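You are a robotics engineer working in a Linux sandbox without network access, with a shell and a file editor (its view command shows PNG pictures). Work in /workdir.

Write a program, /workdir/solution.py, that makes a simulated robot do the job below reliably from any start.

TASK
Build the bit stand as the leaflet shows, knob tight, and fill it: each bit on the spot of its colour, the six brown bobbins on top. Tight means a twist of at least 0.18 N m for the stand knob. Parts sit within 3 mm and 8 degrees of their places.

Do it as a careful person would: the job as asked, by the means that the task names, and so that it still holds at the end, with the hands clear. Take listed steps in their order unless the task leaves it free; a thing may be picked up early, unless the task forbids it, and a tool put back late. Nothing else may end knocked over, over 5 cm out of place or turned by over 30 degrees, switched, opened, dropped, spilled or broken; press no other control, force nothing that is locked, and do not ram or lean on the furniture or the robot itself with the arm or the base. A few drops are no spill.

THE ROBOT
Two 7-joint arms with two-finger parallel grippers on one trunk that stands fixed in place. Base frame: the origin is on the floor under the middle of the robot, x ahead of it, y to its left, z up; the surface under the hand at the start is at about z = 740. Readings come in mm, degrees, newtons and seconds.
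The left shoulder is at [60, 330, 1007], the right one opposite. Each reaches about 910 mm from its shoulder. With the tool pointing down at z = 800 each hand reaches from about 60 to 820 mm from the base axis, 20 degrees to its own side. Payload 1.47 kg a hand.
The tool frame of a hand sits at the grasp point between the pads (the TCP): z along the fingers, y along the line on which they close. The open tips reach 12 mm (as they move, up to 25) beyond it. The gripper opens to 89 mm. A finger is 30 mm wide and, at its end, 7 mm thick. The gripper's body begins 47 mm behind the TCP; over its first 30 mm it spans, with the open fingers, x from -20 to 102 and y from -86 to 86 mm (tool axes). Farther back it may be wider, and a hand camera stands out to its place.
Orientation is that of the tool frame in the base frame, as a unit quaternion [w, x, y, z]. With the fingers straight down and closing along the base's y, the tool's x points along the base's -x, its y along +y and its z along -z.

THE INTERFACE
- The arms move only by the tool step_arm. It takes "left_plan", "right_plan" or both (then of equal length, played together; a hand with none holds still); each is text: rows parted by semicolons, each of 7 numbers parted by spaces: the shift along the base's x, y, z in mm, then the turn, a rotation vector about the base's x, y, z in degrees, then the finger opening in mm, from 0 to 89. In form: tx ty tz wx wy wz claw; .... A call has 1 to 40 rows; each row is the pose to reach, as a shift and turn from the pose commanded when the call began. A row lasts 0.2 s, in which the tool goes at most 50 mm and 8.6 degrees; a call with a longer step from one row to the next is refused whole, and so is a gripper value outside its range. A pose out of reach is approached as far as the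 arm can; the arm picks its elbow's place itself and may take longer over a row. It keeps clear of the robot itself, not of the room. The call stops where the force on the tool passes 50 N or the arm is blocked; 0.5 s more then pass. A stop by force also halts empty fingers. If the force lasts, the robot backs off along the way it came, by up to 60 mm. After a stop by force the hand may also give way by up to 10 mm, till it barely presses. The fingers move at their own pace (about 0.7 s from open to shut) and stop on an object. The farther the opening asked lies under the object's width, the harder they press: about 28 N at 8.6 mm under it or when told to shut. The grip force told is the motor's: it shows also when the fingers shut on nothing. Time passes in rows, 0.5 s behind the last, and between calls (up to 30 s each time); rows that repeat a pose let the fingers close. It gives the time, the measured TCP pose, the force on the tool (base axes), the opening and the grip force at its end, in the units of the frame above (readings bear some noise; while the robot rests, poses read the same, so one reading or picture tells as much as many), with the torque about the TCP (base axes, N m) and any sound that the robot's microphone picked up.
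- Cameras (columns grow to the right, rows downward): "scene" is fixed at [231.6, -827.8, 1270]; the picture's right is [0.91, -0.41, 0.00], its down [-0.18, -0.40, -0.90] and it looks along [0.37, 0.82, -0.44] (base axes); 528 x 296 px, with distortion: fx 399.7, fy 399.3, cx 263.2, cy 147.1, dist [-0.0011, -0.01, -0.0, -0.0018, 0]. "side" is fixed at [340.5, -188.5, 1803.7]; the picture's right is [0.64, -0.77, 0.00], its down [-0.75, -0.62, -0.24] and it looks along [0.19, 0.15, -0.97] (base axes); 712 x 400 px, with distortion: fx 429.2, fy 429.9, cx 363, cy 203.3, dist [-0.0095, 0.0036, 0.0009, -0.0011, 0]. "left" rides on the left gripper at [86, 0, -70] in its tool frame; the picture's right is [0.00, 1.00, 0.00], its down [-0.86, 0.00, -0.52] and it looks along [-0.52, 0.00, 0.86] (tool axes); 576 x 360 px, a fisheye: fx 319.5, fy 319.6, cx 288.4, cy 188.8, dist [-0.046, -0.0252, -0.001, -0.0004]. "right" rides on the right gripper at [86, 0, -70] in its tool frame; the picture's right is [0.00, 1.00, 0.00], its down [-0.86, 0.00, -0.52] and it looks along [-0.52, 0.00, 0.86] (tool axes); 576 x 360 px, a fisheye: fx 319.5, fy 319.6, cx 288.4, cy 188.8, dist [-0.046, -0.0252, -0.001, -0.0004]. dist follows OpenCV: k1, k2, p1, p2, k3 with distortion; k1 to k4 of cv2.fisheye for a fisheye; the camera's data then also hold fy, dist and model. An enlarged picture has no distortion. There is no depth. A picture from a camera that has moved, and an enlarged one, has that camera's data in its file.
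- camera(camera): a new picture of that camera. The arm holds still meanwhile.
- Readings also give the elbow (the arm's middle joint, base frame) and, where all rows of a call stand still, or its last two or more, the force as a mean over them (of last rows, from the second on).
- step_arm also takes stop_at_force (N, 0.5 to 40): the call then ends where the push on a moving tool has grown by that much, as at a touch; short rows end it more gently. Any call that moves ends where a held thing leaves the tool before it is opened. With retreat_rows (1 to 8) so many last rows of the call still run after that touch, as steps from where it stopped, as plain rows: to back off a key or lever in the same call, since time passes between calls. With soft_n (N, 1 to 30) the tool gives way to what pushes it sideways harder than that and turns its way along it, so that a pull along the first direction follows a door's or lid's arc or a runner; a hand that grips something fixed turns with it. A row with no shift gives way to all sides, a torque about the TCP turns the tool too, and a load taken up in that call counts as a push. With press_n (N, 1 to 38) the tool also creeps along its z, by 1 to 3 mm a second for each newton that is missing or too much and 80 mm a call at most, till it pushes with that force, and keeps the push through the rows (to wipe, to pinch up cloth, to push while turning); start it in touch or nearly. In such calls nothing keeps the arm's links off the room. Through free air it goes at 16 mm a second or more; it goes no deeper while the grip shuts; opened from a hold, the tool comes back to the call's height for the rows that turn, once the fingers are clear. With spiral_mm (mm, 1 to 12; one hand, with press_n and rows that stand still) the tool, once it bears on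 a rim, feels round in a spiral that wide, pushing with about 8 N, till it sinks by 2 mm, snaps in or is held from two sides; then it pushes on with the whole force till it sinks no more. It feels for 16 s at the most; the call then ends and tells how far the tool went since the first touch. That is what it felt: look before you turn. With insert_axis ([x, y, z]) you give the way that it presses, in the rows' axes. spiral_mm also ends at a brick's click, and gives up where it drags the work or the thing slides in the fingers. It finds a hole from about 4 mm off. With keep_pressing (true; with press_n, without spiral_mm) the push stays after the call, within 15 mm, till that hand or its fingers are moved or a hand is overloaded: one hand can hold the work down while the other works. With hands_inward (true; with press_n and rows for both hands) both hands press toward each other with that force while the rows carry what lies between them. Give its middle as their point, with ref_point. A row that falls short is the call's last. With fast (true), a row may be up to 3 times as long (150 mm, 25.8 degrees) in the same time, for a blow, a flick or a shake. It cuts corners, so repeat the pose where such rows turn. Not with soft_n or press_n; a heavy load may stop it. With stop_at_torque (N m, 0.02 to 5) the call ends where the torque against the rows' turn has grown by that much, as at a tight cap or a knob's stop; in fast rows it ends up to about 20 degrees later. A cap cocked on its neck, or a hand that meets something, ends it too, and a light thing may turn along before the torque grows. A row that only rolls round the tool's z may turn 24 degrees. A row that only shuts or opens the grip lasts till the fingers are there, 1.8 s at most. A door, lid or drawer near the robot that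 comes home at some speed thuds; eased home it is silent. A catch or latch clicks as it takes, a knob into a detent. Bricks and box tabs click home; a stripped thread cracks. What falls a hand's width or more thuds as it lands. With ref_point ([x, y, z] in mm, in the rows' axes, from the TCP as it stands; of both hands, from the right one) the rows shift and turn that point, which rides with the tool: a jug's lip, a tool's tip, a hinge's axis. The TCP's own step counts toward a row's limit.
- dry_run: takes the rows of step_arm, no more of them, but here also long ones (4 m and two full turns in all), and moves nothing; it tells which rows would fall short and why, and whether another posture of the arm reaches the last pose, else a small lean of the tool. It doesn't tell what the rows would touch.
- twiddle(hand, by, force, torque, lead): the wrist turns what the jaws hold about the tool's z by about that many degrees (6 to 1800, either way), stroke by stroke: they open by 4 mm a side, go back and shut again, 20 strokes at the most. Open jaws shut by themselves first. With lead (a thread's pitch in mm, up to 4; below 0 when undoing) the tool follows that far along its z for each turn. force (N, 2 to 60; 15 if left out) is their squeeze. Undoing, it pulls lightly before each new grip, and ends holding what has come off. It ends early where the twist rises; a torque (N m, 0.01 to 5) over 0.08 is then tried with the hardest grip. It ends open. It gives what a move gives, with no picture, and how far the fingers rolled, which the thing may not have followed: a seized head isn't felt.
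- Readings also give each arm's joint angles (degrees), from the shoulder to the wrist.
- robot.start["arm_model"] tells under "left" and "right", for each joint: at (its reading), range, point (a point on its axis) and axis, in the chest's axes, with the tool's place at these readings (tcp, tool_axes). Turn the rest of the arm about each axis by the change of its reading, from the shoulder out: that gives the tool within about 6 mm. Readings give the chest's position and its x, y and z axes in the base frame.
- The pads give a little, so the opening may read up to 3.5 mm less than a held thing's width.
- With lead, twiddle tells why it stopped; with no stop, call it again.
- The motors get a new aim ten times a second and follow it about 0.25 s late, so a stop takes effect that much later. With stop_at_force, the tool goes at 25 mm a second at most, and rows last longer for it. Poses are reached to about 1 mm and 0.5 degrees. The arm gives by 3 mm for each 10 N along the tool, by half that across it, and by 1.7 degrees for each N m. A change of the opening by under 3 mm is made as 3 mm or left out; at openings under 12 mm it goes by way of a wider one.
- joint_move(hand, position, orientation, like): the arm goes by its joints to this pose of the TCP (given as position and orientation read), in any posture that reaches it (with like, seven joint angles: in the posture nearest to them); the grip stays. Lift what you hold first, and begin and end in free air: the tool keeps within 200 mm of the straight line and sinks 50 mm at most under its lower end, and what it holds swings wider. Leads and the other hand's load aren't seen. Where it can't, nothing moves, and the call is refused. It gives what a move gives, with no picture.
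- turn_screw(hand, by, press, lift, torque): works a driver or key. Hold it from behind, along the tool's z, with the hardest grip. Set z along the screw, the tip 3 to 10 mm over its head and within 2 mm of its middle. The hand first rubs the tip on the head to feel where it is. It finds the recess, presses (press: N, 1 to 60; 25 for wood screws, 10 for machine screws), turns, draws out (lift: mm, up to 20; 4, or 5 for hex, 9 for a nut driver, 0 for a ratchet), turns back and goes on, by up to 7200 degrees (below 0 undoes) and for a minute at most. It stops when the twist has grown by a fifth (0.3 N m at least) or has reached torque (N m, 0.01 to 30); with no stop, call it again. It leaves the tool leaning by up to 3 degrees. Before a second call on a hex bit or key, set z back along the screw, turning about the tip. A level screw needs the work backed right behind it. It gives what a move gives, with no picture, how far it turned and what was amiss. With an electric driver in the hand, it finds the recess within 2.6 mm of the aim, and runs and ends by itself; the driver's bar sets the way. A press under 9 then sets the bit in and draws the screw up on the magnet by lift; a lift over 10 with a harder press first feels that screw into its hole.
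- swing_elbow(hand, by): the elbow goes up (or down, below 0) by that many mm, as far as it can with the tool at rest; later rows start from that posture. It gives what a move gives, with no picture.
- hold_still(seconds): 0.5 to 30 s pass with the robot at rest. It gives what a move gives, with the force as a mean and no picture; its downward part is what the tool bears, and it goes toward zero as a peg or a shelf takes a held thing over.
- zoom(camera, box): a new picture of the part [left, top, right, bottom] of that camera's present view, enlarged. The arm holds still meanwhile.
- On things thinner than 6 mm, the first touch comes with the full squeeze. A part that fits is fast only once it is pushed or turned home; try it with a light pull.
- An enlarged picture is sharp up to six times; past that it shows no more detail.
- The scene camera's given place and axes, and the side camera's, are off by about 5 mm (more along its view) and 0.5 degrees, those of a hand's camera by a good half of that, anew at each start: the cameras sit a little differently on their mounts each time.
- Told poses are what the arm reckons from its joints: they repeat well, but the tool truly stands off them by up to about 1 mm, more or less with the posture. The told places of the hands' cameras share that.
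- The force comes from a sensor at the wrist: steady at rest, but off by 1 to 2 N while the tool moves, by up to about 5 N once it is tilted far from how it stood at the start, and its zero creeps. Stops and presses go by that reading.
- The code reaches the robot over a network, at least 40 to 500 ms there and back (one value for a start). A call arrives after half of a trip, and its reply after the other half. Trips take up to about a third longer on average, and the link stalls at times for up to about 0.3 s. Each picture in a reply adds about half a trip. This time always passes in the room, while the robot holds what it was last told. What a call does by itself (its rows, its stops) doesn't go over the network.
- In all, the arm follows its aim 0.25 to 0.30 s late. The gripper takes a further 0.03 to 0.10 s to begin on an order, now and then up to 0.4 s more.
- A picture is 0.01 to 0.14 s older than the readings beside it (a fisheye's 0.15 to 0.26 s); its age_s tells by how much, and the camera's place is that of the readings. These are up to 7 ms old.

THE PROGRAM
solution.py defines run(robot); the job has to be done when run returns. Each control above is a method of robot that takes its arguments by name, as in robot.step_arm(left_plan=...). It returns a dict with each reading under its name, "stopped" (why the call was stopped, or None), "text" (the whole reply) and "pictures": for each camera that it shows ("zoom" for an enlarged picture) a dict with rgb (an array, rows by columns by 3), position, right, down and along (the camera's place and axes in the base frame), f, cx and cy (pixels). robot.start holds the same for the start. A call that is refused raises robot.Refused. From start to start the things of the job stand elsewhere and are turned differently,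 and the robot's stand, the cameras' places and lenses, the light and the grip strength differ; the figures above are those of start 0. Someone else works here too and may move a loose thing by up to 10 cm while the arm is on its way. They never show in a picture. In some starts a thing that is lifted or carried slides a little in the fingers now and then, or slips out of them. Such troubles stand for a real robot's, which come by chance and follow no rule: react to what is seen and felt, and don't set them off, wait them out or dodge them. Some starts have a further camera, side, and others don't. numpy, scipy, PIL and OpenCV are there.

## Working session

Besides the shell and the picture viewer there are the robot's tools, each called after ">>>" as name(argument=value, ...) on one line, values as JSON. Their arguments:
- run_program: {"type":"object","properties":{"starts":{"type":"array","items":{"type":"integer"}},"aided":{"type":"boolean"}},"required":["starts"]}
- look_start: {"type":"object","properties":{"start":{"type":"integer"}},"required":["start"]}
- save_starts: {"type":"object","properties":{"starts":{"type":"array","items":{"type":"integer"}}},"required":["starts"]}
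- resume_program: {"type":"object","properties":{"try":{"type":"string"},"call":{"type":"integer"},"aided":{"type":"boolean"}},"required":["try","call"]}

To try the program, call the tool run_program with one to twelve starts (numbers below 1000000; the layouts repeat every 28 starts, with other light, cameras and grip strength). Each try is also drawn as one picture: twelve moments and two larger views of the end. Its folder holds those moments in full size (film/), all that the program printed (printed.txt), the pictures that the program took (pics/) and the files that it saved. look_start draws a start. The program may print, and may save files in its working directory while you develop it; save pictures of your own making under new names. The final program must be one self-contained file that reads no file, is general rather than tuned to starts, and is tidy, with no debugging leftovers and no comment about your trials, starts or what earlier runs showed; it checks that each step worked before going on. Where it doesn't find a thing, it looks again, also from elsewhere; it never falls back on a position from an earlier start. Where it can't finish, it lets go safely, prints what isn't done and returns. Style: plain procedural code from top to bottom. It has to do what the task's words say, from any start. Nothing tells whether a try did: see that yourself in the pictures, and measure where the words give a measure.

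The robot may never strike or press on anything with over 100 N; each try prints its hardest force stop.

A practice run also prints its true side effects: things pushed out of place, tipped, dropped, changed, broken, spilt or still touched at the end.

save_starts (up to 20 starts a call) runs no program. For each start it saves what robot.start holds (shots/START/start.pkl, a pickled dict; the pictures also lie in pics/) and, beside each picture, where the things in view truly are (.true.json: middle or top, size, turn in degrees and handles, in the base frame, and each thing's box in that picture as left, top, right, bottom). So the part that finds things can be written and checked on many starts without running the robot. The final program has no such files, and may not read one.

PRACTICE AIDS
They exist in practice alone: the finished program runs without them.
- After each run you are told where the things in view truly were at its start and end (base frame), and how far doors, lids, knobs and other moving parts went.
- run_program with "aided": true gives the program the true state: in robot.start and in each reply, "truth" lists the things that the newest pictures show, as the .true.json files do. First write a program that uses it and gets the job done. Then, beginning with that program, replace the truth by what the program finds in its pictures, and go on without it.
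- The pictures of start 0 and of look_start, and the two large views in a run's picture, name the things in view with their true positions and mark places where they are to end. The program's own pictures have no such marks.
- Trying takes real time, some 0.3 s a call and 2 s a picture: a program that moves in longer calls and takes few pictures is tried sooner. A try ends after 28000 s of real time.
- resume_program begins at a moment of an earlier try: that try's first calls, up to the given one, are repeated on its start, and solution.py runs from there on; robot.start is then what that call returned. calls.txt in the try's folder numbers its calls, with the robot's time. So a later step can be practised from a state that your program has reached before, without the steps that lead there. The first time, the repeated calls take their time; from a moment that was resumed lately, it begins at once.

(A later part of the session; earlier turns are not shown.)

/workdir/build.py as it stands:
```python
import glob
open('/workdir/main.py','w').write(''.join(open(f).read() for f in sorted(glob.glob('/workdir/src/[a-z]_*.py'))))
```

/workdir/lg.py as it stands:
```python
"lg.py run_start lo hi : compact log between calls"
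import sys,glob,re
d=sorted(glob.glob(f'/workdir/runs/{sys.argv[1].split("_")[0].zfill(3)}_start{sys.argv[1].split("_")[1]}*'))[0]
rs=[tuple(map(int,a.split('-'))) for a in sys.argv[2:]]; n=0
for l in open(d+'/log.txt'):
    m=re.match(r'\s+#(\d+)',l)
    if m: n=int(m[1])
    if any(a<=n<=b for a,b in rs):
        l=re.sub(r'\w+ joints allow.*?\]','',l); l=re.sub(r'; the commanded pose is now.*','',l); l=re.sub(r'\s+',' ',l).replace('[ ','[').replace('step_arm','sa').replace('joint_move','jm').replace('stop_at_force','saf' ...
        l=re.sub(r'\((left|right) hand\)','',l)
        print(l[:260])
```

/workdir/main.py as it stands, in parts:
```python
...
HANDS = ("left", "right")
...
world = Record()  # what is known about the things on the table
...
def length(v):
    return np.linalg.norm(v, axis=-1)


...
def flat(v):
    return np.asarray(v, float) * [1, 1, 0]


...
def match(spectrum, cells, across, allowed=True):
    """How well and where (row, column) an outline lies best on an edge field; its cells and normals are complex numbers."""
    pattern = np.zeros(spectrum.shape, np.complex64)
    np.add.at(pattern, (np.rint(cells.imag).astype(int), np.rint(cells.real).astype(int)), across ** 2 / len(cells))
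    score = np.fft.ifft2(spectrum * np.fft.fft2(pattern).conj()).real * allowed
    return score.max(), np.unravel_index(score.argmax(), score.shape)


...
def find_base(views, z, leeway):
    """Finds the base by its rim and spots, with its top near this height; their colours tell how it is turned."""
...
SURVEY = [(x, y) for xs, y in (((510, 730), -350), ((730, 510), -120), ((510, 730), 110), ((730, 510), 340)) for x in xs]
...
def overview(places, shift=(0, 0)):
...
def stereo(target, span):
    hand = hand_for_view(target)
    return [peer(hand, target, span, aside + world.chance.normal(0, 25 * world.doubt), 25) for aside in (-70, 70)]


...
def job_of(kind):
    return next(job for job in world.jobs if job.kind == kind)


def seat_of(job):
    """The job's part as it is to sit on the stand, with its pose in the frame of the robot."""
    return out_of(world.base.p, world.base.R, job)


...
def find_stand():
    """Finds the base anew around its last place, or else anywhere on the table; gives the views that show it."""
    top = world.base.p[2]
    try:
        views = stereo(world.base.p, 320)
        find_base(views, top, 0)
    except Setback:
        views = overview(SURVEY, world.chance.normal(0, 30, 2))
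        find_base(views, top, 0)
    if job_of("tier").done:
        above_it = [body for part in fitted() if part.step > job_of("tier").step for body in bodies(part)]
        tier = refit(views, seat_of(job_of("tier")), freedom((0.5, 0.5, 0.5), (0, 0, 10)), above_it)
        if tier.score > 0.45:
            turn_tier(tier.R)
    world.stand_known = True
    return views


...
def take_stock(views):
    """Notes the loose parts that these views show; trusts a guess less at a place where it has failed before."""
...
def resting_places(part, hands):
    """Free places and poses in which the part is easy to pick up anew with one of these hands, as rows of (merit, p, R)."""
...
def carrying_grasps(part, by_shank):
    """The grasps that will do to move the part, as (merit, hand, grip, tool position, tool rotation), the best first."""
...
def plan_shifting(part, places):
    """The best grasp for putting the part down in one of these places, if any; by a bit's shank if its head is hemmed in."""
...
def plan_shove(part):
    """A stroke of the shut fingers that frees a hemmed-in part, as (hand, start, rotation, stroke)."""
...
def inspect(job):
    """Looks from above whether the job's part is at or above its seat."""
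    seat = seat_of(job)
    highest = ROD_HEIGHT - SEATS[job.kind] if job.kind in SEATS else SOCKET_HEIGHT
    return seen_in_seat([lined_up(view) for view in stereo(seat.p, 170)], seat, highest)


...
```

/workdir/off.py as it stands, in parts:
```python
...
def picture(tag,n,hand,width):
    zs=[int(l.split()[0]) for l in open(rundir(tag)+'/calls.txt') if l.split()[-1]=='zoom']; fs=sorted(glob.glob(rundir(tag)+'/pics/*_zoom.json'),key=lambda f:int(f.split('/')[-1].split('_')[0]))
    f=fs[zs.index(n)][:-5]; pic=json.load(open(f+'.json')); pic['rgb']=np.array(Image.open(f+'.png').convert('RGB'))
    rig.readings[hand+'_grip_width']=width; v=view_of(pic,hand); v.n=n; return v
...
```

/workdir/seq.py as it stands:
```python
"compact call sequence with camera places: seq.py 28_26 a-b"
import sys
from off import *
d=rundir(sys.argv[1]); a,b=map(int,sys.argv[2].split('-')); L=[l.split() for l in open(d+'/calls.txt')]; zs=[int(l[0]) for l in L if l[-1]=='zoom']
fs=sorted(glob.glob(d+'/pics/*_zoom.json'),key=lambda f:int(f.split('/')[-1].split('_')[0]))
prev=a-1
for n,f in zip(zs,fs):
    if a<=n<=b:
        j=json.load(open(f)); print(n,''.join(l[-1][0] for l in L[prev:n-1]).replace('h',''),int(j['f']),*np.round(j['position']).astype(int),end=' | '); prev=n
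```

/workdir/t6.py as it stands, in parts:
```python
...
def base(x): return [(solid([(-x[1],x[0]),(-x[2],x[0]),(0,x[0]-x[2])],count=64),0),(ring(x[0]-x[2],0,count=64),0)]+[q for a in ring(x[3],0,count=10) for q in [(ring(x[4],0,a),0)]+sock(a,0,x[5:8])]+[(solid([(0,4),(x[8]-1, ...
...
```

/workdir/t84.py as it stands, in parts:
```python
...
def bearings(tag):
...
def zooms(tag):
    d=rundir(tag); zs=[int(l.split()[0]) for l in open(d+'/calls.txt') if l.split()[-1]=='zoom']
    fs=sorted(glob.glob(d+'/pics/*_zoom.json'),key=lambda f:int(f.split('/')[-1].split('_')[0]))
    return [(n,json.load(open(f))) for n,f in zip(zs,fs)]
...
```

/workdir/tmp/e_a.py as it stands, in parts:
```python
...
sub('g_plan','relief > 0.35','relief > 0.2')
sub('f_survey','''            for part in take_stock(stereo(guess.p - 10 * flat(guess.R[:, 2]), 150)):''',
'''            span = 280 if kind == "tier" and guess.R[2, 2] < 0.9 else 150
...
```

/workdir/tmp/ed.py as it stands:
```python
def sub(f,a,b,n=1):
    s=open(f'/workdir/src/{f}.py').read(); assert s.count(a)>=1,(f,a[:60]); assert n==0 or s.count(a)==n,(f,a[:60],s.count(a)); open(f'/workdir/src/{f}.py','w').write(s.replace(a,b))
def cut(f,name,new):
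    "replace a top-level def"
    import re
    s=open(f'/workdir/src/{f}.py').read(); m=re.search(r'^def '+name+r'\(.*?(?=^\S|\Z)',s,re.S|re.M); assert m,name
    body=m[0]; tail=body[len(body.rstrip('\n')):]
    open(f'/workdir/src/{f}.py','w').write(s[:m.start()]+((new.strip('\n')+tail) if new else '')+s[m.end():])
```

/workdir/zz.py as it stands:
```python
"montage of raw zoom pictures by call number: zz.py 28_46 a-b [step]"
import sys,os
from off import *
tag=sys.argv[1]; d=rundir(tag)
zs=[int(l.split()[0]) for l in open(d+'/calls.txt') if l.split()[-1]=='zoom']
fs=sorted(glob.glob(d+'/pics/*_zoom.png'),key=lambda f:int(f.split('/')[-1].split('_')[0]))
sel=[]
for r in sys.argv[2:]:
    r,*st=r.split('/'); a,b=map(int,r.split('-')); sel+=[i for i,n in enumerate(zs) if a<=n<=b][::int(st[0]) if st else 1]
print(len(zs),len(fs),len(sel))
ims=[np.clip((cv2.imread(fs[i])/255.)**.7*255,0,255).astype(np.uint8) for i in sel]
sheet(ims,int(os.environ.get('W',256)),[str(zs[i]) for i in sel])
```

```bash
cd /workdir/tmp && cat > e91.py <<'E'
from ed import *
sub('f_survey','''        views = stereo(world.base.p, 320)
        find_base(views, top, 0)
    except Setback:
        views = overview(SURVEY, world.chance.normal(0, 30, 2))
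        find_base(views, top, 0)
''','''        views = stereo(world.base.p, 320)
        find_base(views, top, 3)
    except Setback:
        views = overview(SURVEY, world.chance.normal(0, 30, 2))
        find_base(views, top, 3)
    if abs(world.base.p[2] - top) < 4:  # it stands as high as it did
        find_base(views, top, 0)
''')
E
python e91.py && cd .. && python build.py && cat > t85.py <<'E'
from t84 import *
import main as M
tag='28_46'; bearings(tag)
for j in world.jobs: j.done=j.step<4
Z=[n for n,_ in zooms(tag)]; print([n for n in Z if 770<n<800])
views=[picture(tag,n,'right',89) for n in (784,787)]
M.stereo=lambda *a:views; t=time.time(); find_stand(); print(world.base.p,time.time()-t)
k=Z.index(787); views=[picture(tag,n,'right',89) for n in Z[k+1:k+3]]
print(inspect(job_of('knob')), seat_of(job_of('knob')).p)
E
python t85.py; python seq.py 28_27 1180-1420 | fold -w 250
```

```text
[774, 784, 787, 790, 793, 796, 799]
[621.88 -40.94 762.11] 0.6031818389892578
namespace(kind='knob', p=array([621.67, -40.96, 874.81]), R=array([[ 1.  ,  0.  , -0.01],
       [-0.  ,  1.  , -0.01],
       [ 0.01,  0.01,  1.  ]]), score=0.6869485974311829) [621.88 -40.94 872.81]
1181  544 732 118 940 | 1182  1910 420 -600 1039 | 1185 s 962 731 117 906 | 1189 ss 1593 730 118 886 | 1194 sss 1188 730 118 912 | 1199 sjj 1285 758 -200 1085 | 1202 j 1284 718 -66 1085 | 1207 sjs 1199 659 -101 851 | 1213 ssss 978 661 -100 871 | 1224
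 sjssssssj 1304 584 -342 1085 | 1227 j 1304 568 -203 1085 | 1233 sjjs 1249 575 -224 911 | 1239 ssss 1057 576 -226 930 | 1245 sjjs 540 723 -114 938 | 1247 s 1927 419 599 1038 | 1250 s 975 723 -115 903 | 1256 ssss 547 723 -116 941 | 1257  1921 419 599 
1038 | 1260 s 977 723 -116 904 | 1265 sss 1597 723 -114 884 | 1270 sss 1188 723 -114 909 | 1276 sjjj 1326 322 32 1085 | 1280 jj 1326 409 143 1085 | 1285 sjs 1111 357 31 894 | 1291 ssss 831 354 19 906 | 1302 sjssssssj 1327 312 25 1085 | 1306 jj 1326 4
02 134 1085 | 1311 sjs 1209 402 86 907 | 1317 ssjs 1240 406 87 906 | 1323 ssss 1042 407 87 925 | 1328 sjs 521 727 138 927 | 1330 s 1924 419 -599 1039 | 1333 s 952 726 138 892 | 1337 ss 1566 726 138 873 | 1342 sss 1154 726 138 898 | 1347 sjj 1304 673 
-426 1085 | 1350 j 1303 679 -286 1085 | 1355 sjs 1218 794 -382 875 | 1361 ssss 976 794 -382 891 | 1372 sjssssssj 1304 584 -342 1085 | 1375 j 1304 568 -203 1085 | 1382 sjjjs 1242 574 -224 911 | 1388 ssss 1055 576 -224 930 | 1394 sjjs 543 493 -73 940 |
 1395  1986 419 -600 1039 | 1398 s 976 494 -72 907 | 1403 sss 1597 494 -72 887 | 1408 sss 1187 494 -72 913 | 1413 ssj 1284 678 -28 1085 | 1416 j 1285 736 99 1085 | 1419 j 1304 675 -35 1085 | 
```

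```bash
cd /workdir && python seq.py 28_27 1040-1180 | fold -w 250; python seq.py 28_27 1413-1556 | fold -w 250; W=213 python zz.py 28_27 1408-1530
```

```text
1040  521 570 -24 1085 | 1043 j 531 634 90 1085 | 1046 j 694 569 -32 1085 | 1049 j 708 638 90 1085 | 1052 j 1284 701 18 1085 | 1055 j 1285 749 149 1085 | 1060 sjs 1183 791 103 912 | 1066 ssss 987 790 103 932 | 1077 sjssssssj 1285 668 61 1086 | 1080 j
 1285 711 195 1085 | 1085 sjs 1160 702 75 904 | 1091 ssss 889 706 79 926 | 1125 sjsssjsssjsssjsssjsssjsssjsssssj 658 324 35 1085 | 1129 jj 665 416 157 1085 | 1134 sjj 1306 630 -441 1085 | 1137 j 1304 636 -279 1085 | 1142 sjs 1249 763 -356 874 | 1148 
ssss 1000 760 -354 892 | 1159 sjssssssj 1304 585 -352 1085 | 1162 j 1284 569 -209 1085 | 1169 sjjjs 1239 576 -223 912 | 1175 ssss 1053 576 -223 931 | 1413  1284 678 -28 1085 | 1416 j 1285 736 99 1085 | 1419 j 1304 675 -35 1085 | 1422 j 1304 739 105 1085 | 1425 j 1304 674 -37 1085 | 1428 j 1284 731 88 1085 | 1433 sjs 1204 798 77 896 | 1440 ssjjs 1225 797 1 911 | 1446 ssjs 1240 804 51 905 | 1452 sss
s 976 805 57 920 | 1465 sjssssssjjj 1326 354 5 1085 | 1469 jj 1326 407 153 1085 | 1475 sjjs 1216 397 49 906 | 1481 ssjs 1264 398 44 906 | 1487 ssss 1060 399 42 925 | 1493 sjjs 531 509 130 934 | 1494  1998 419 599 1038 | 1497 s 954 510 128 893 | 1501 
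ss 1601 509 129 876 | 1505 ss 1190 509 129 900 | 1510 ssj 1304 727 -191 1085 | 1513 j 1284 685 -58 1085 | 1519 sjjs 1307 750 -125 919 | 1526 sssss 1056 754 -137 938 | 1532 sjjs 500 465 62 909 | 1533  1986 419 599 1038 | 1536 s 966 464 61 875 | 1542 s
sss 1597 463 63 851 | 1547 sss 1157 462 62 877 | 1552 sjj 526 565 -37 1085 | 1555 j 526 634 84 1085 | 340 340 25
```

View /workdir/tmp/m.png

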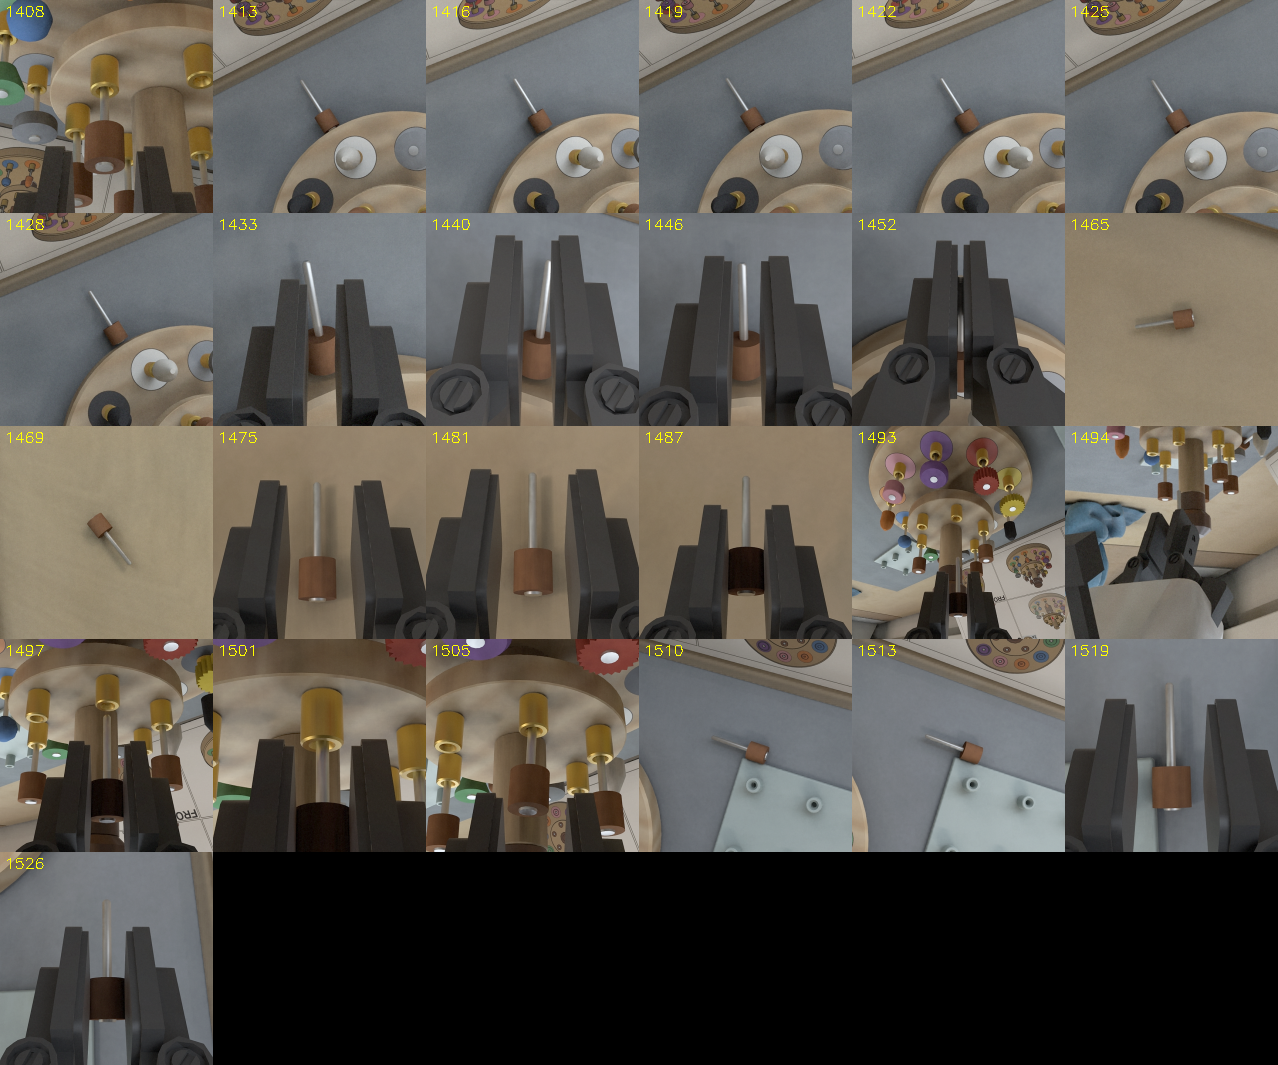

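```bash
cd /workdir && cat > t86.py <<'E'
from t84 import *
import main as M
tag='28_27'; bearings(tag)
for j in world.jobs: j.done=j.step<5
views=[picture(tag,n,'left',89) for n in (1040,1043)]
M.stereo=lambda *a:views; find_stand(); print(world.base.p)
for pair in ((1413,1416),(1419,1422),(1425,1428)):
    world.parts=[]; part=[p for p in take_stock([picture(tag,n,'left',89) for n in pair]) if p.kind=='brown'][0]
    print(pair,part.p,part.R[:,2],round(part.score,2),'from base',length(flat(part.p-world.base.p)))
    for sh in (False,True):
        t=time.time(); c=carrying_grasps(part,sh); print('  ',sh,len(c),[(round(m,1),h[0],g.lean,g.touch[2]) for m,h,g,_,_ in c[:6]],round(time.time()-t,1))
    r=plan_shifting(part,resting_places(part,HANDS)); print('   shifting',r and (r[0],r[1].lean,r[1].touch[2]), 'shove',bool(plan_shove(part)))
E
python t86.py; W=256 python zz.py 28_27 1052-1129
```

```text
[621.9   12.51 768.73]
(1413, 1416) [719.59  24.16 754.12] [-0.99 -0.14  0.03] 0.78 from base 98.38562912823471
   False 2 [(np.float64(-0.9), 'l', np.int64(75), np.float64(0.0)), (np.float64(-0.9), 'r', np.int64(75), np.float64(0.0))] 0.2
   True 0 [] 0.5
   shifting ('left', np.int64(75), np.float64(0.0)) shove False
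(1419, 1422) [719.65  24.11 753.98] [-0.99 -0.15  0.01] 0.77 from base 98.43857247312356
   False 2 [(np.float64(-1.3), 'l', np.int64(75), np.float64(0.0)), (np.float64(-1.3), 'r', np.int64(75), np.float64(0.0))] 0.2
   True 0 [] 0.5
   shifting ('left', np.int64(75), np.float64(0.0)) shove False
(1425, 1428) [719.92  24.29 753.94] [-0.99 -0.15 -0.  ] 0.77 from base 98.72809564473467
   False 2 [(np.float64(-1.6), 'l', np.int64(75), np.float64(0.0)), (np.float64(-1.6), 'r', np.int64(75), np.float64(0.0))] 0.2
   True 0 [] 0.5
   shifting ('left', np.int64(75), np.float64(0.0)) shove False
340 340 10
```

View /workdir/tmp/m.png

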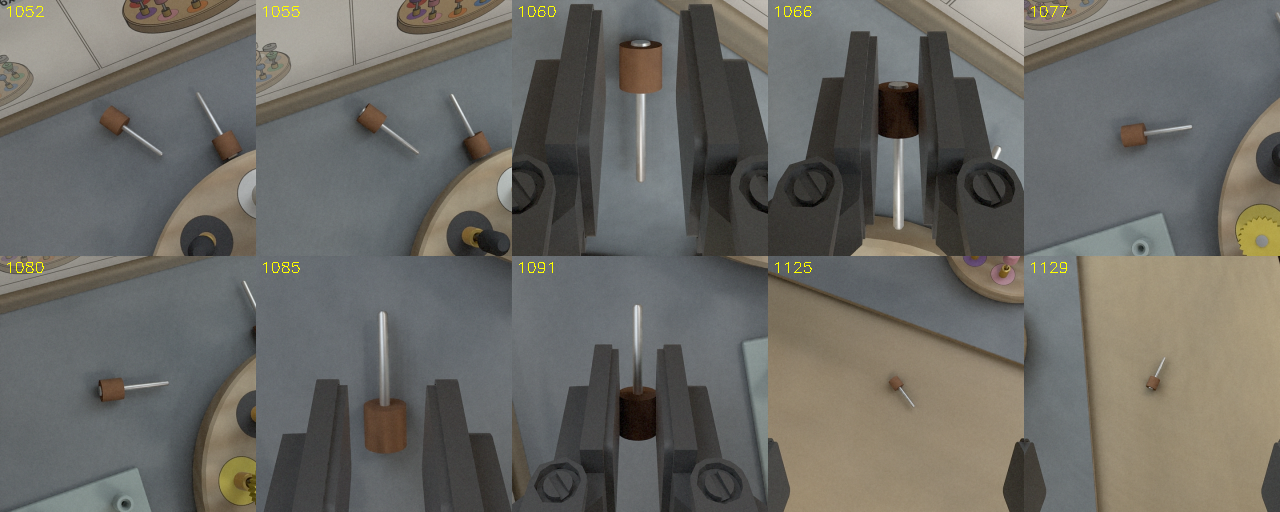

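```bash
cd /workdir && cat > t87.py <<'E'
from t84 import *
for s in sys.argv[1:]:
    tag='28_'+s; bearings(tag); Z=zooms(tag); base=world.base
    views=[picture(tag,n,'left' if j['position'][1]>-10 and i>=4 else 'right',89) for i,(n,j) in enumerate(Z[4:12])]
    out=[]
    for vs in (views,views[:4],views[4:]):
        try: find_base(vs,base.p[2],3); out.append(round(world.base.p[2],1))
        except Setback: out.append(None)
    print(s,round(base.p[2],1),*out,[v.hand[0] for v in views],flush=True)
E
(python t87.py 46 26 27 40 41 42 > tmp/o1 2>&1 & python t87.py 43 44 45 47 48 49 > tmp/o2 2>&1; wait); cat tmp/o1 tmp/o2 | cut -c1-40; grep -h "   cal " runs/030_start*/log.txt | sed -E 's/ +/ /g' | cut -c1-110
```

```text
46 771.0 771.0 None 770.9 ['r', 'r', 'r'
26 771.6 772.1 None 772.3 ['r', 'r', 'r'
27 768.7 768.3 None 768.3 ['r', 'r', 'r'
40 771.3 771.3 None 771.4 ['r', 'r', 'r'
41 771.0 770.8 None 770.8 ['r', 'r', 'r'
42 769.2 769.1 None 769.0 ['r', 'r', 'r'
43 771.5 771.2 None 771.5 ['r', 'r', 'r'
44 770.3 770.3 None 770.1 ['r', 'r', 'r'
45 771.6 771.8 None 771.7 ['r', 'r', 'r'
47 770.5 770.2 None 770.2 ['r', 'r', 'r'
48 769.9 769.7 None 769.7 ['r', 'r', 'r'
49 771.2 771.2 None 771.2 ['r', 'r', 'r'
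 cal right [-3.55 0.71 5.09 0.1 -0.14 -0.1 ] [ 0.11 -0.27] 770.5924230394178
 cal left [ 0.34 -0.09 -3.29 -0.2 -0.07 0.2 ] [ 0.13 -0.25] 770.4662604312483
 cal right [-0.4 -2.78 -1.06 -0.02 0.2 0.27] [ 0.16 -0.29] 771.8485843110489
 cal left [-1.22 -2.19 0.64 -0.19 0.38 -0.1 ] [ 0.13 -0.24] 770.7810047948443
 cal right [-1.58 1.05 4.32 -0.32 0.14 0.37] [ 0.17 -0.25] 770.238518065337
 cal left [ 0.22 -0.48 -3.64 0.1 0.21 0.16] [ 0.15 -0.28] 770.2721580629556
 cal right [-3.46 -1.73 4.87 0.03 0.11 0.09] [ 0.13 -0.21] 770.9249527420191
 cal left [-0.15 1.77 -4.47 0.11 0.44 -0.15] [ 0.15 -0.21] 769.5450971336118
 cal right [ 1.08 0.11 -2.63 0.06 0.29 0.03] [ 0.15 -0.24] 769.4298973501373
 cal left [ 0.85 -0.67 -1.31 0.01 0.28 -0.13] [ 0.14 -0.23] 769.6118338210583
 cal right [-3.31 -0.7 2.62 -0. 0.27 0.15] [ 0.14 -0.26] 769.7788220513095
 cal left [ 1.27 -0.98 -4.39 -0.26 0.41 0.18] [ 0.14 -0.25] 771.2619315475541
 cal right [ 1.1 1.73 -3.44 -0.14 0.11 0.04] [ 0.12 -0.29] 770.0322897266492
 cal left [-2.39 1.57 -1.15 -0.03 0.23 -0. ] [ 0.13 -0.27] 770.8298500054211
 cal right [-0.84 1.84 0.67 0.18 0.44 -0.13] [ 0.13 -0.28] 770.8053680554431
 cal left [ 0.55 0.14 -2.81 0.09 0.3 0.16] [ 0.12 -0.27] 770.7077860200272
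 cal right [-0.92 -2.57 0.53 -0.16 0.03 -0.21] [ 0.12 -0.24] 770.4681048545287
 cal left [0.94 2.07 2.66 0.44 0.05 0.24] [ 0.18 -0.27] 770.5403846406211
 cal right [ 0.77 1.63 -3.82 -0.16 0.01 0.17] [ 0.17 -0.29] 769.7084514420994
 cal left [-0.15 0.59 4.04 -0.1 0.36 -0.07] [ 0.18 -0.28] 770.9597003152561
 cal right [-0.66 0.65 2.09 -0.03 -0.13 -0.36] [ 0.16 -0.24] 770.2668905696362
 cal left [-5.17 -2.7 6.63 -0.31 0.14 -0.26] [ 0.19 -0.25] 770.2031890135779
 cal right [-4.25 -1.05 1.8 -0.05 -0.1 -0.04] [ 0.13 -0.26] 770.582601222987
 cal left [-0.11 1.25 -1.75 -0.17 0.42 -0.01] [ 0.13 -0.26] 770.2568665725901
```

```bash
cd /workdir && cat > t88.py <<'E'
import re,glob,numpy as np
A=lambda s:np.array(s.split(),float)
rows=[]
for d in sorted(glob.glob('runs/02[247]_start*')+glob.glob('runs/030_start*')):
    last={}
    for l in open(d+'/log.txt'):
        m=re.match(r'\s+#(\d+) (\w+) ([lr])(\d*) (\{.*?\})? t\d+ p\[(.*?)\] w.*? F\[(.*?)\](.*)',l)
        if not m: continue
        p,F=A(m[6]),A(m[7]); o=eval(m[5]) if m[5] else {}
        if 'stop_at_force' in o and m[3] in last:
            st='STOP' in m[8]; r=re.search(r'row (\d+)',m[8])
            rows.append((d[5:],int(m[1]),o['stop_at_force'],'soft_n' in o,st,np.linalg.norm(F-last[m[3]][1]),np.linalg.norm(p-last[m[3]][0]),r and int(r[1]),int(m[4])))
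        last[m[3]]=(p,F)
for f in sorted({r[2] for r in rows}):
    rs=[r for r in rows if r[2]==f and not r[3]]; st=[r for r in rs if r[4]]
    if rs: print(f,len(rs),'stopped',len(st),'dF hist',np.histogram([r[5] for r in st],[0,.5,1,1.5,2,3,5,99])[0])
    for r in st:
        if r[5]<1.2: print('    ',r[0],r[1],'dF %.1f went %.1f'%r[5:7],r[7:])
E
python t88.py | head -70
```

```text
2 307 stopped 267 dF hist [127 130   8   1   0   1   0]
     022_start28 134 dF 0.4 went 14.6 (9, 9)
     022_start28 326 dF 0.4 went 14.7 (9, 9)
     022_start28 536 dF 0.9 went 15.1 (9, 9)
     022_start28 625 dF 0.5 went 15.1 (9, 9)
     022_start29 125 dF 0.6 went 0.2 (3, 9)
     022_start29 129 dF 0.4 went 14.4 (9, 9)
     022_start29 315 dF 0.4 went 15.6 (9, 9)
     022_start29 510 dF 0.7 went 14.3 (9, 9)
     022_start29 1089 dF 0.6 went 16.2 (9, 9)
     022_start29 1331 dF 0.5 went 15.3 (9, 9)
     022_start30 207 dF 0.2 went 14.8 (9, 9)
     022_start30 271 dF 0.5 went 15.0 (9, 9)
     022_start30 510 dF 0.5 went 15.2 (9, 9)
     022_start30 835 dF 0.3 went 8.6 (7, 9)
     022_start30 901 dF 0.7 went 15.7 (9, 9)
     022_start30 970 dF 0.8 went 13.8 (9, 9)
     022_start30 1041 dF 0.3 went 15.3 (9, 9)
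     022_start30 1104 dF 0.5 went 14.8 (9, 9)
     022_start31 89 dF 0.4 went 13.7 (9, 9)
     022_start31 181 dF 1.0 went 16.2 (9, 9)
     022_start31 250 dF 0.6 went 14.2 (9, 9)
     022_start31 316 dF 0.5 went 15.6 (9, 9)
     022_start31 520 dF 0.5 went 15.3 (9, 9)
     022_start31 607 dF 0.4 went 14.4 (9, 9)
     022_start31 737 dF 0.6 went 14.4 (9, 9)
     022_start31 986 dF 0.4 went 15.0 (9, 9)
     022_start31 1088 dF 0.2 went 15.5 (9, 9)
     022_start31 1149 dF 0.2 went 15.0 (9, 9)
     022_start31 1211 dF 0.2 went 15.7 (9, 9)
     022_start31 1274 dF 0.7 went 15.8 (9, 9)
     022_start32 89 dF 0.6 went 15.4 (9, 9)
     022_start32 192 dF 0.6 went 15.4 (9, 9)
     022_start32 336 dF 0.3 went 14.5 (9, 9)
     022_start32 461 dF 0.4 went 14.4 (9, 9)
     022_start32 689 dF 0.6 went 15.7 (9, 9)
     022_start32 935 dF 0.6 went 15.0 (9, 9)
     022_start32 999 dF 0.9 went 15.3 (9, 9)
     022_start32 1075 dF 0.3 went 14.9 (9, 9)
     022_start32 1136 dF 0.4 went 14.1 (9, 9)
     022_start32 1213 dF 0.3 went 14.7 (9, 9)
     022_start32 1279 dF 0.4 went 14.7 (9, 9)
     022_start33 173 dF 0.5 went 15.6 (9, 9)
     022_start33 315 dF 0.5 went 15.1 (9, 9)
     022_start33 744 dF 0.6 went 14.7 (9, 9)
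     022_start33 806 dF 1.1 went 12.7 (9, 9)
     022_start33 914 dF 0.3 went 15.2 (9, 9)
     022_start34 88 dF 0.5 went 12.7 (9, 9)
     022_start34 154 dF 0.4 went 15.3 (9, 9)
     022_start34 343 dF 0.4 went 14.1 (9, 9)
     022_start34 404 dF 0.1 went 15.6 (9, 9)
     022_start34 468 dF 0.4 went 15.3 (9, 9)
     022_start34 572 dF 0.5 went 15.5 (9, 9)
     022_start34 874 dF 0.6 went 16.2 (9, 9)
     022_start34 936 dF 0.5 went 15.3 (9, 9)
     022_start34 1054 dF 0.5 went 14.8 (9, 9)
     022_start35 89 dF 0.4 went 12.6 (9, 9)
     022_start35 154 dF 0.5 went 14.5 (9, 9)
     022_start35 257 dF 0.2 went 14.3 (9, 9)
     022_start35 398 dF 0.4 went 14.6 (9, 9)
     022_start35 590 dF 0.3 went 15.0 (9, 9)
     022_start35 654 dF 0.4 went 15.6 (9, 9)
     022_start35 776 dF 0.5 went 14.9 (9, 9)
     022_start35 885 dF 0.0 went 15.6 (9, 9)
     022_start35 1133 dF 0.5 went 14.1 (9, 9)
     022_start35 1197 dF 0.4 went 14.7 (9, 9)
     022_start35 1260 dF 0.4 went 14.3 (9, 9)
     022_start36 88 dF 0.6 went 15.7 (9, 9)
     022_start36 152 dF 0.3 went 13.5 (9, 9)
     022_start36 257 dF 0.4 went 15.1 (9, 9)Traceback (most recent call last):
  File "/workdir/t88.py", line 18, in <module>
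    if r[5]<1.2: print('    ',r[0],r[1],'dF %.1f went %.1f'%r[5:7],r[7:])
                 ~~~~~^^^^^^^^^^^^^^^^^^^^^^^^^^^^^^^^^^^^^^^^^^^^^^^^^^^
BrokenPipeError: [Errno 32] Broken pipe
```

```bash
cd /workdir && sed -i '/^for f in sorted/,$d' t88.py && cat >> t88.py <<'E'
for f in sorted({r[2] for r in rows}):
    rs=[r for r in rows if r[2]==f and not r[3]]; st=[r for r in rs if r[4] and r[7] and r[7][0:1] if 0] 
    early=[r for r in rs if r[4] and r[7] is not None and r[7]<=r[8]*.6]
    if rs: print(f,len(rs),'early',len(early),' '.join(f'{r[0].replace("_start","_")}#{r[1]}:{r[6]:.0f}mm,{r[7]}/{r[8]},{r[5]:.1f}N' for r in early[:28]))
E
sed -i 's/; st=\[r for r in rs if r\[4\] and r\[7\] and r\[7\]\[0:1\] if 0\] //' t88.py; python t88.py
```

```text
2 307 early 8 022_29#125:0mm,3/9,0.6N 022_36#988:6mm,5/9,0.5N 022_36#992:6mm,5/9,0.3N 022_36#996:6mm,5/9,0.6N 022_36#1000:7mm,5/9,0.5N 024_24#1317:2mm,3/9,3.2N 024_24#1321:3mm,3/9,0.7N 024_24#1325:2mm,3/9,0.1N
3 952 early 49 022_29#855:6mm,5/10,0.8N 022_29#940:5mm,5/10,0.4N 022_29#991:5mm,5/10,0.8N 022_30#666:7mm,6/10,1.8N 022_30#741:10mm,6/10,1.0N 022_31#933:10mm,6/10,3.5N 022_32#802:6mm,6/10,0.4N 022_32#841:6mm,6/10,0.6N 022_33#603:6mm,5/10,2.0N 022_34#742:9mm,6/10,1.2N 022_35#1040:5mm,5/10,0.2N 022_36#665:7mm,6/10,0.2N 022_37#575:6mm,6/10,1.0N 022_37#701:9mm,6/10,0.4N 022_38#619:5mm,5/10,0.8N 022_38#699:8mm,6/10,0.4N 022_39#562:8mm,5/12,0.3N 022_39#948:10mm,6/12,0.3N 022_39#971:5mm,4/12,0.3N 022_39#994:12mm,6/12,0.8N 022_39#1017:4mm,4/12,0.3N 022_39#1071:6mm,4/12,0.4N 022_39#1120:8mm,5/12,0.1N 022_39#1175:14mm,7/12,0.5N 022_39#1290:11mm,6/12,0.6N 022_39#1400:13mm,7/12,0.3N 022_39#1449:10mm,6/12,0.5N 024_15#1243:9mm,6/10,0.4N
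4 573 early 3 024_14#270:31mm,10/19,0.6N 027_20#108:16mm,6/25,1.9N 030_54#77:17mm,6/18,0.1N
5 1783 early 1 024_24#1540:78mm,3/6,0.8N
9 1 early 0 
```

```bash
cd /workdir && sed -n 1086,1125p runs/028_start27/calls.txt | awk '{printf "%s:%s:%.1f ", $1,substr($4,1,1),$2-p; p=$2}'; echo; sed -n 1067,1077p runs/028_start27/calls.txt | awk '{printf "%s:%s:%.1f ", $1,substr($4,1,1),$2-p; p=$2}'; echo; python lg.py 22_36 984-1004 | cut -c1-190; python lg.py 24_24 1310-1326 | cut -c1-190
```

```text
1086:s:2338.2 1087:s:3.4 1088:s:1.6 1089:s:1.2 1090:h:1.4 1091:z:0.3 1092:s:2.7 1093:j:1.6 1094:s:8.3 1095:s:1.6 1096:s:2.5 1097:j:1.2 1098:s:8.2 1099:s:1.7 1100:s:2.3 1101:j:2.4 1102:s:8.3 1103:s:1.7 1104:s:2.4 1105:j:3.9 1106:s:8.4 1107:s:1.8 1108:s:2.3 1109:j:5.2 1110:s:8.6 1111:s:1.7 1112:s:2.3 1113:j:1.6 1114:s:8.7 1115:s:1.6 1116:s:2.1 1117:j:2.0 1118:s:6.0 1119:s:4.8 1120:s:1.6 1121:s:2.1 1122:s:2.0 1123:j:4.9 1124:h:1.3 1125:z:0.3 
1067:s:2291.3 1068:j:1.8 1069:s:8.2 1070:s:3.0 1071:s:1.6 1072:s:1.8 1073:s:2.8 1074:s:2.8 1075:j:2.5 1076:h:1.4 1077:z:0.4 
 #985 sa r6 t2022 p[534.6 -189.1 975. ] w12.4 g28.2 F[0.8 -0.3 0.3] M-0.06 J[26 3 0 115 -26 63 98] 
 #986 jm r t2024 p[539.3 -196.3 974.7] w12.4 g27.9 F[0.4 -0.3 0.6] M-0.01 J[19 5 -4 109 2 66 74] 
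 #987 sa r6 {'saf': 5} t2032 p[539.5 -195.6 790.9] w12.4 g27.9 F[0.8 -0.5 0.8] M0.0 J[15 21 0 122 2 38 74] 
 #988 sa r9 {'saf': 2} t2033 p[539. -195.8 784.6] w12.4 g28.0 F[0.7 -0.3 1.3] M0.0 J[15 21 0 122 2 37 74] STOP row 5 : touch; the commanded pose now lies on the row's line, as far along as t
 #989 sa r6 t2036 p[538.4 -196. 975.1] w12.4 g27.8 F[0.8 -0.4 0.5] M0.0 J[15 5 0 109 1 66 74] 
 #990 jm r t2037 p[539.5 -314.9 974.5] w12.4 g27.7 F[0.5 -0.4 0.9] M0.0 J[8 2 -6 113 2 66 60] 
 #991 sa r6 {'saf': 5} t2046 p[539.4 -317.2 790.5] w12.4 g28.2 F[0.5 -0.3 1. ] M0.0 J[1 18 0 126 2 37 60] 
 #992 sa r9 {'saf': 2} t2048 p[539.3 -317. 784.6] w12.4 g27.9 F[0.6 -0.2 1.3] M0.01 J[1 19 0 126 2 36 60] STOP row 5 : touch; the commanded pose now lies on the row's line, as far along as t
 #993 sa r6 t2050 p[538.4 -317.1 975.1] w12.4 g27.6 F[0.6 -0.2 0.8] M0.0 J[2 2 0 113 1 66 60] 
 #994 jm r t2052 p[382.8 -317.1 974.9] w12.4 g27.9 F[0.5 -0.5 1. ] M0.0 J[0 -29 1 143 2 66 101] 
 #995 sa r6 {'saf': 5} t2060 p[383. -316.8 781.7] w12.4 g27.8 F[0.3 -0.3 1. ] M0.0 J[0 -5 2 159 3 26 99] 
 #996 sa r9 {'saf': 2} t2062 p[382.9 -316.8 775.4] w12.4 g28.2 F[0.4 -0.1 1.6] M0.01 J[0 -3 2 159 3 24 99] STOP row 5 : touch; the commanded pose now lies on the row's line, as far along as 
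brown bobbin: the brown part cannot be put down as it is held 
 #997 sa r6 t2064 p[382.7 -317.1 974.3] w12.4 g27.9 F[0.6 -0.3 0.8] M0.0 J[-1 -29 2 143 2 66 100] 
 #998 jm r t2065 p[389.1 -225.7 974.9] w12.4 g28.1 F[0.4 -0.6 0.7] M0.0 J[16 -24 1 139 2 65 76] 
 #999 sa r6 {'saf': 5} t2074 p[389.5 -226.2 782.1] w12.4 g27.4 F[0.6 -0.3 1.2] M0.0 J[15 -1 2 154 2 27 75] 
 #1000 sa r9 {'saf': 2} t2075 p[389.4 -226.1 775.5] w12.4 g28.0 F[0.7 0.1 1.4] M0.0 J[15 0 2 154 2 25 75] STOP row 5 : touch; the commanded pose now lies on the row's line, as far along as t
 #1001 sa r6 t2078 p[388.9 -226.4 974.2] w12.4 g28.0 F[-0.3 -0.3 0.6] M-0.01 J[14 -24 3 139 2 65 75] 
 #1002 jm r t2082 p[378. -32.6 975.4] w12.4 g28.0 F[0.6 -0.2 1. ] M-0.01 J[42 -7 2 123 -1 64 -96] 
 #1003 sa r6 {'saf': 5} t2087 p[377.8 -31.7 863.8] w0.0 g22.1 F[0.5 0.2 0.7] M0.0 J[41 2 2 133 -2 45 -95] STOP row 4 : the held thing left the tool 
setting it down as it is: the part slipped out of the fingers 
 #1004 sa r6 t2089 p[377.2 -31.9 975.5] w0.0 g22.0 F[0.6 -0.2 0.9] M0.0 J[41 -7 3 123 -1 64 -96] 
=== brown bobbin call 1004 t2089 real 3828 cpu 100 
 #1312 jm r t2603 p[551.8 -24.1 980.6] w12.5 g27.5 F[1.8 0.1 0. ] M0.02 J[36 3 -2 125 -40 22 35] 
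 fit find_base n[1311, 1314] d[0.52 0.52 0. ] t[0. 0. -0.81] s0.53 
 fit find_base n[1311, 1314] d[-0.03 0. 0. ] t[0. 0. -0.] s0.77 
 fit find_stand n[1311, 1314] d[0.39 -0.12 0.63] t[0. 0. -0.04] s0.77 
brown bobbin: the brown bobbin cannot be fitted as it is held 
 #1315 jm r t2608 p[531.6 -124.6 975. ] w12.5 g27.5 F[1.1 0.7 0.4] M-0.15 J[45 14 -2 108 -48 77 121] 
 #1316 sa r6 {'saf': 5} t2616 p[531.5 -124. 795. ] w12.5 g27.5 F[-0.3 0.4 3.4] M-0.18 J[44 32 -4 111 -54 62 138] 
 #1317 sa r9 {'saf': 2} t2618 p[531.5 -124.1 793.5] w12.5 g28.0 F[0.9 0.8 0.5] M-0.14 J[44 32 -4 112 -54 62 138] STOP row 3 : touch; the commanded pose now lies on the row's line, as far alo
 #1318 sa r6 t2620 p[531.2 -124.1 975.1] w12.5 g27.6 F[0.8 0.8 0.4] M-0.13 J[45 14 -2 107 -48 78 121] 
 #1319 jm r t2621 p[531.6 -214.7 974.4] w12.5 g28.3 F[0.9 0.5 0.6] M-0.13 J[39 4 -6 121 -53 69 118] 
 #1320 sa r6 {'saf': 5} t2629 p[531.8 -214. 795.1] w12.5 g27.3 F[0.7 0.7 0.4] M-0.11 J[33 24 -2 124 -64 55 140] 
 #1321 sa r9 {'saf': 2} t2630 p[531.8 -214.4 792.5] w12.5 g28.2 F[0.9 0.8 1.1] M-0.14 J[33 25 -2 124 -64 55 140] STOP row 3 : touch; the commanded pose now lies on the row's line, as far alo
 #1322 sa r6 t2632 p[531.5 -214.3 974.9] w12.5 g27.8 F[1. 0.7 0.5] M-0.14 J[33 4 0 121 -53 70 118] 
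 #1323 jm r t2634 p[539.5 -304. 974.9] w12.5 g28.2 F[0.3 -0.1 0.4] M-0.05 J[23 30 -5 82 -30 105 139] 
 #1324 sa r6 {'saf': 5} t2642 p[539.9 -304. 794.2] w12.5 g28.3 F[0.4 0.1 0.5] M-0.04 J[22 43 -5 90 -28 86 148] 
 #1325 sa r9 {'saf': 2} t2643 p[539.7 -303.9 792.5] w12.5 g28.2 F[0.4 0. 0.5] M-0.06 J[22 44 -5 90 -28 86 149] STOP row 3 : touch; the commanded pose now lies on the row's line, as far along
setting it down as it is: the brown part cannot be put down as it is held 
 #1326 sa r6 t2645 p[539.6 -304.3 974.4] w12.5 g28.1 F[0.6 0.2 0. ] M-0.05 J[25 30 -7 82 -29 105 138] 
```

```bash
cd /workdir && ls && wc -l src/* main.py solution.py && cat opt.json && cat dev_solution.py
```

```text
__pycache__
bcmp.py
bench.py
bf.py
build.py
dd.py
dev.py
dev_solution.py
eng.py
exp1.py
exp2.py
exp3.py
fin.py
kin.py
lg.py
lib0.py
main.py
mm.py
montage.py
off.py
opt.json
ov.py
pics
probe.py
runs
seats.py
seq.py
shots
solution.py
src
start0
t1.py
t10.py
t11.py
t12.py
t13.py
t14.py
t15.py
t16.py
t17.py
t18.py
t19.py
t2.py
t20.py
t21.py
t22.py
t23.py
t24.py
t25.py
t26.py
t27.py
t28.py
t29.py
t3.py
t30.py
t31.py
t32.py
t33.py
t34.py
t35.py
t36.py
t37.py
t38.py
t39.py
t4.py
t40.py
t41.py
t42.py
t43.py
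t44.py
t45.py
t46.py
t47.py
t48.py
t49.py
t5.py
t50.py
t51.py
t52.py
t53.py
t54.py
t55.py
t56.py
t57.py
t58.py
t59.py
t6.py
t60.py
t61.py
t62.py
t63.py
t64.py
t65.py
t66.py
t67.py
t68.py
t69.py
t7.py
t70.py
t71.py
t72.py
t73.py
t74.py
t75.py
t76.py
t77.py
t78.py
t79.py
t8.py
t80.py
t81.py
t82.py
t83.py
t84.py
t85.py
t86.py
t87.py
t88.py
t9.py
t_base.py
t_kin.py
t_prof.py
t_surv.py
tmp
trial.py
zz.py
   110 src/a_head.py
   213 src/b_arm.py
   182 src/c_eye.py
    91 src/d_models.py
   403 src/e_scene.py
   210 src/f_survey.py
   375 src/g_plan.py
   522 src/h_act.py
   183 src/i_job.py
  2289 main.py
  2281 solution.py
  6859 total
{"real": 1500, "setbacks": 8, "tests": {"26": ["repeat", ["white", "white", "white", "blue", "blue"]], "27": ["repeat", ["white", "white", "white", "blue", "blue"]], "40": ["repeat", ["white", "white", "white", "blue", "blue"]], "43": ["repeat", ["white", "white", "white", "blue", "blue"]], "45": ["repeat", ["white", "white", "white", "blue", "blue"]], "54": ["repeat", ["white", "white", "white", "blue", "blue"]], "55": ["repeat", ["white", "white", "white", "blue", "blue"]], "2": ["repeat", ["white", "white", "white", "blue", "blue"]], "5": ["repeat", ["white", "white", "white", "blue", "blue"]], "8": ["repeat", ["white", "white", "white", "blue", "blue"]], "21": ["repeat", ["white", "white", "white", "blue", "blue"]], "24": ["repeat", ["white", "white", "white", "blue", "blue"]]}}import sys; sys.path.insert(0,"/workdir")
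from trial import run
```

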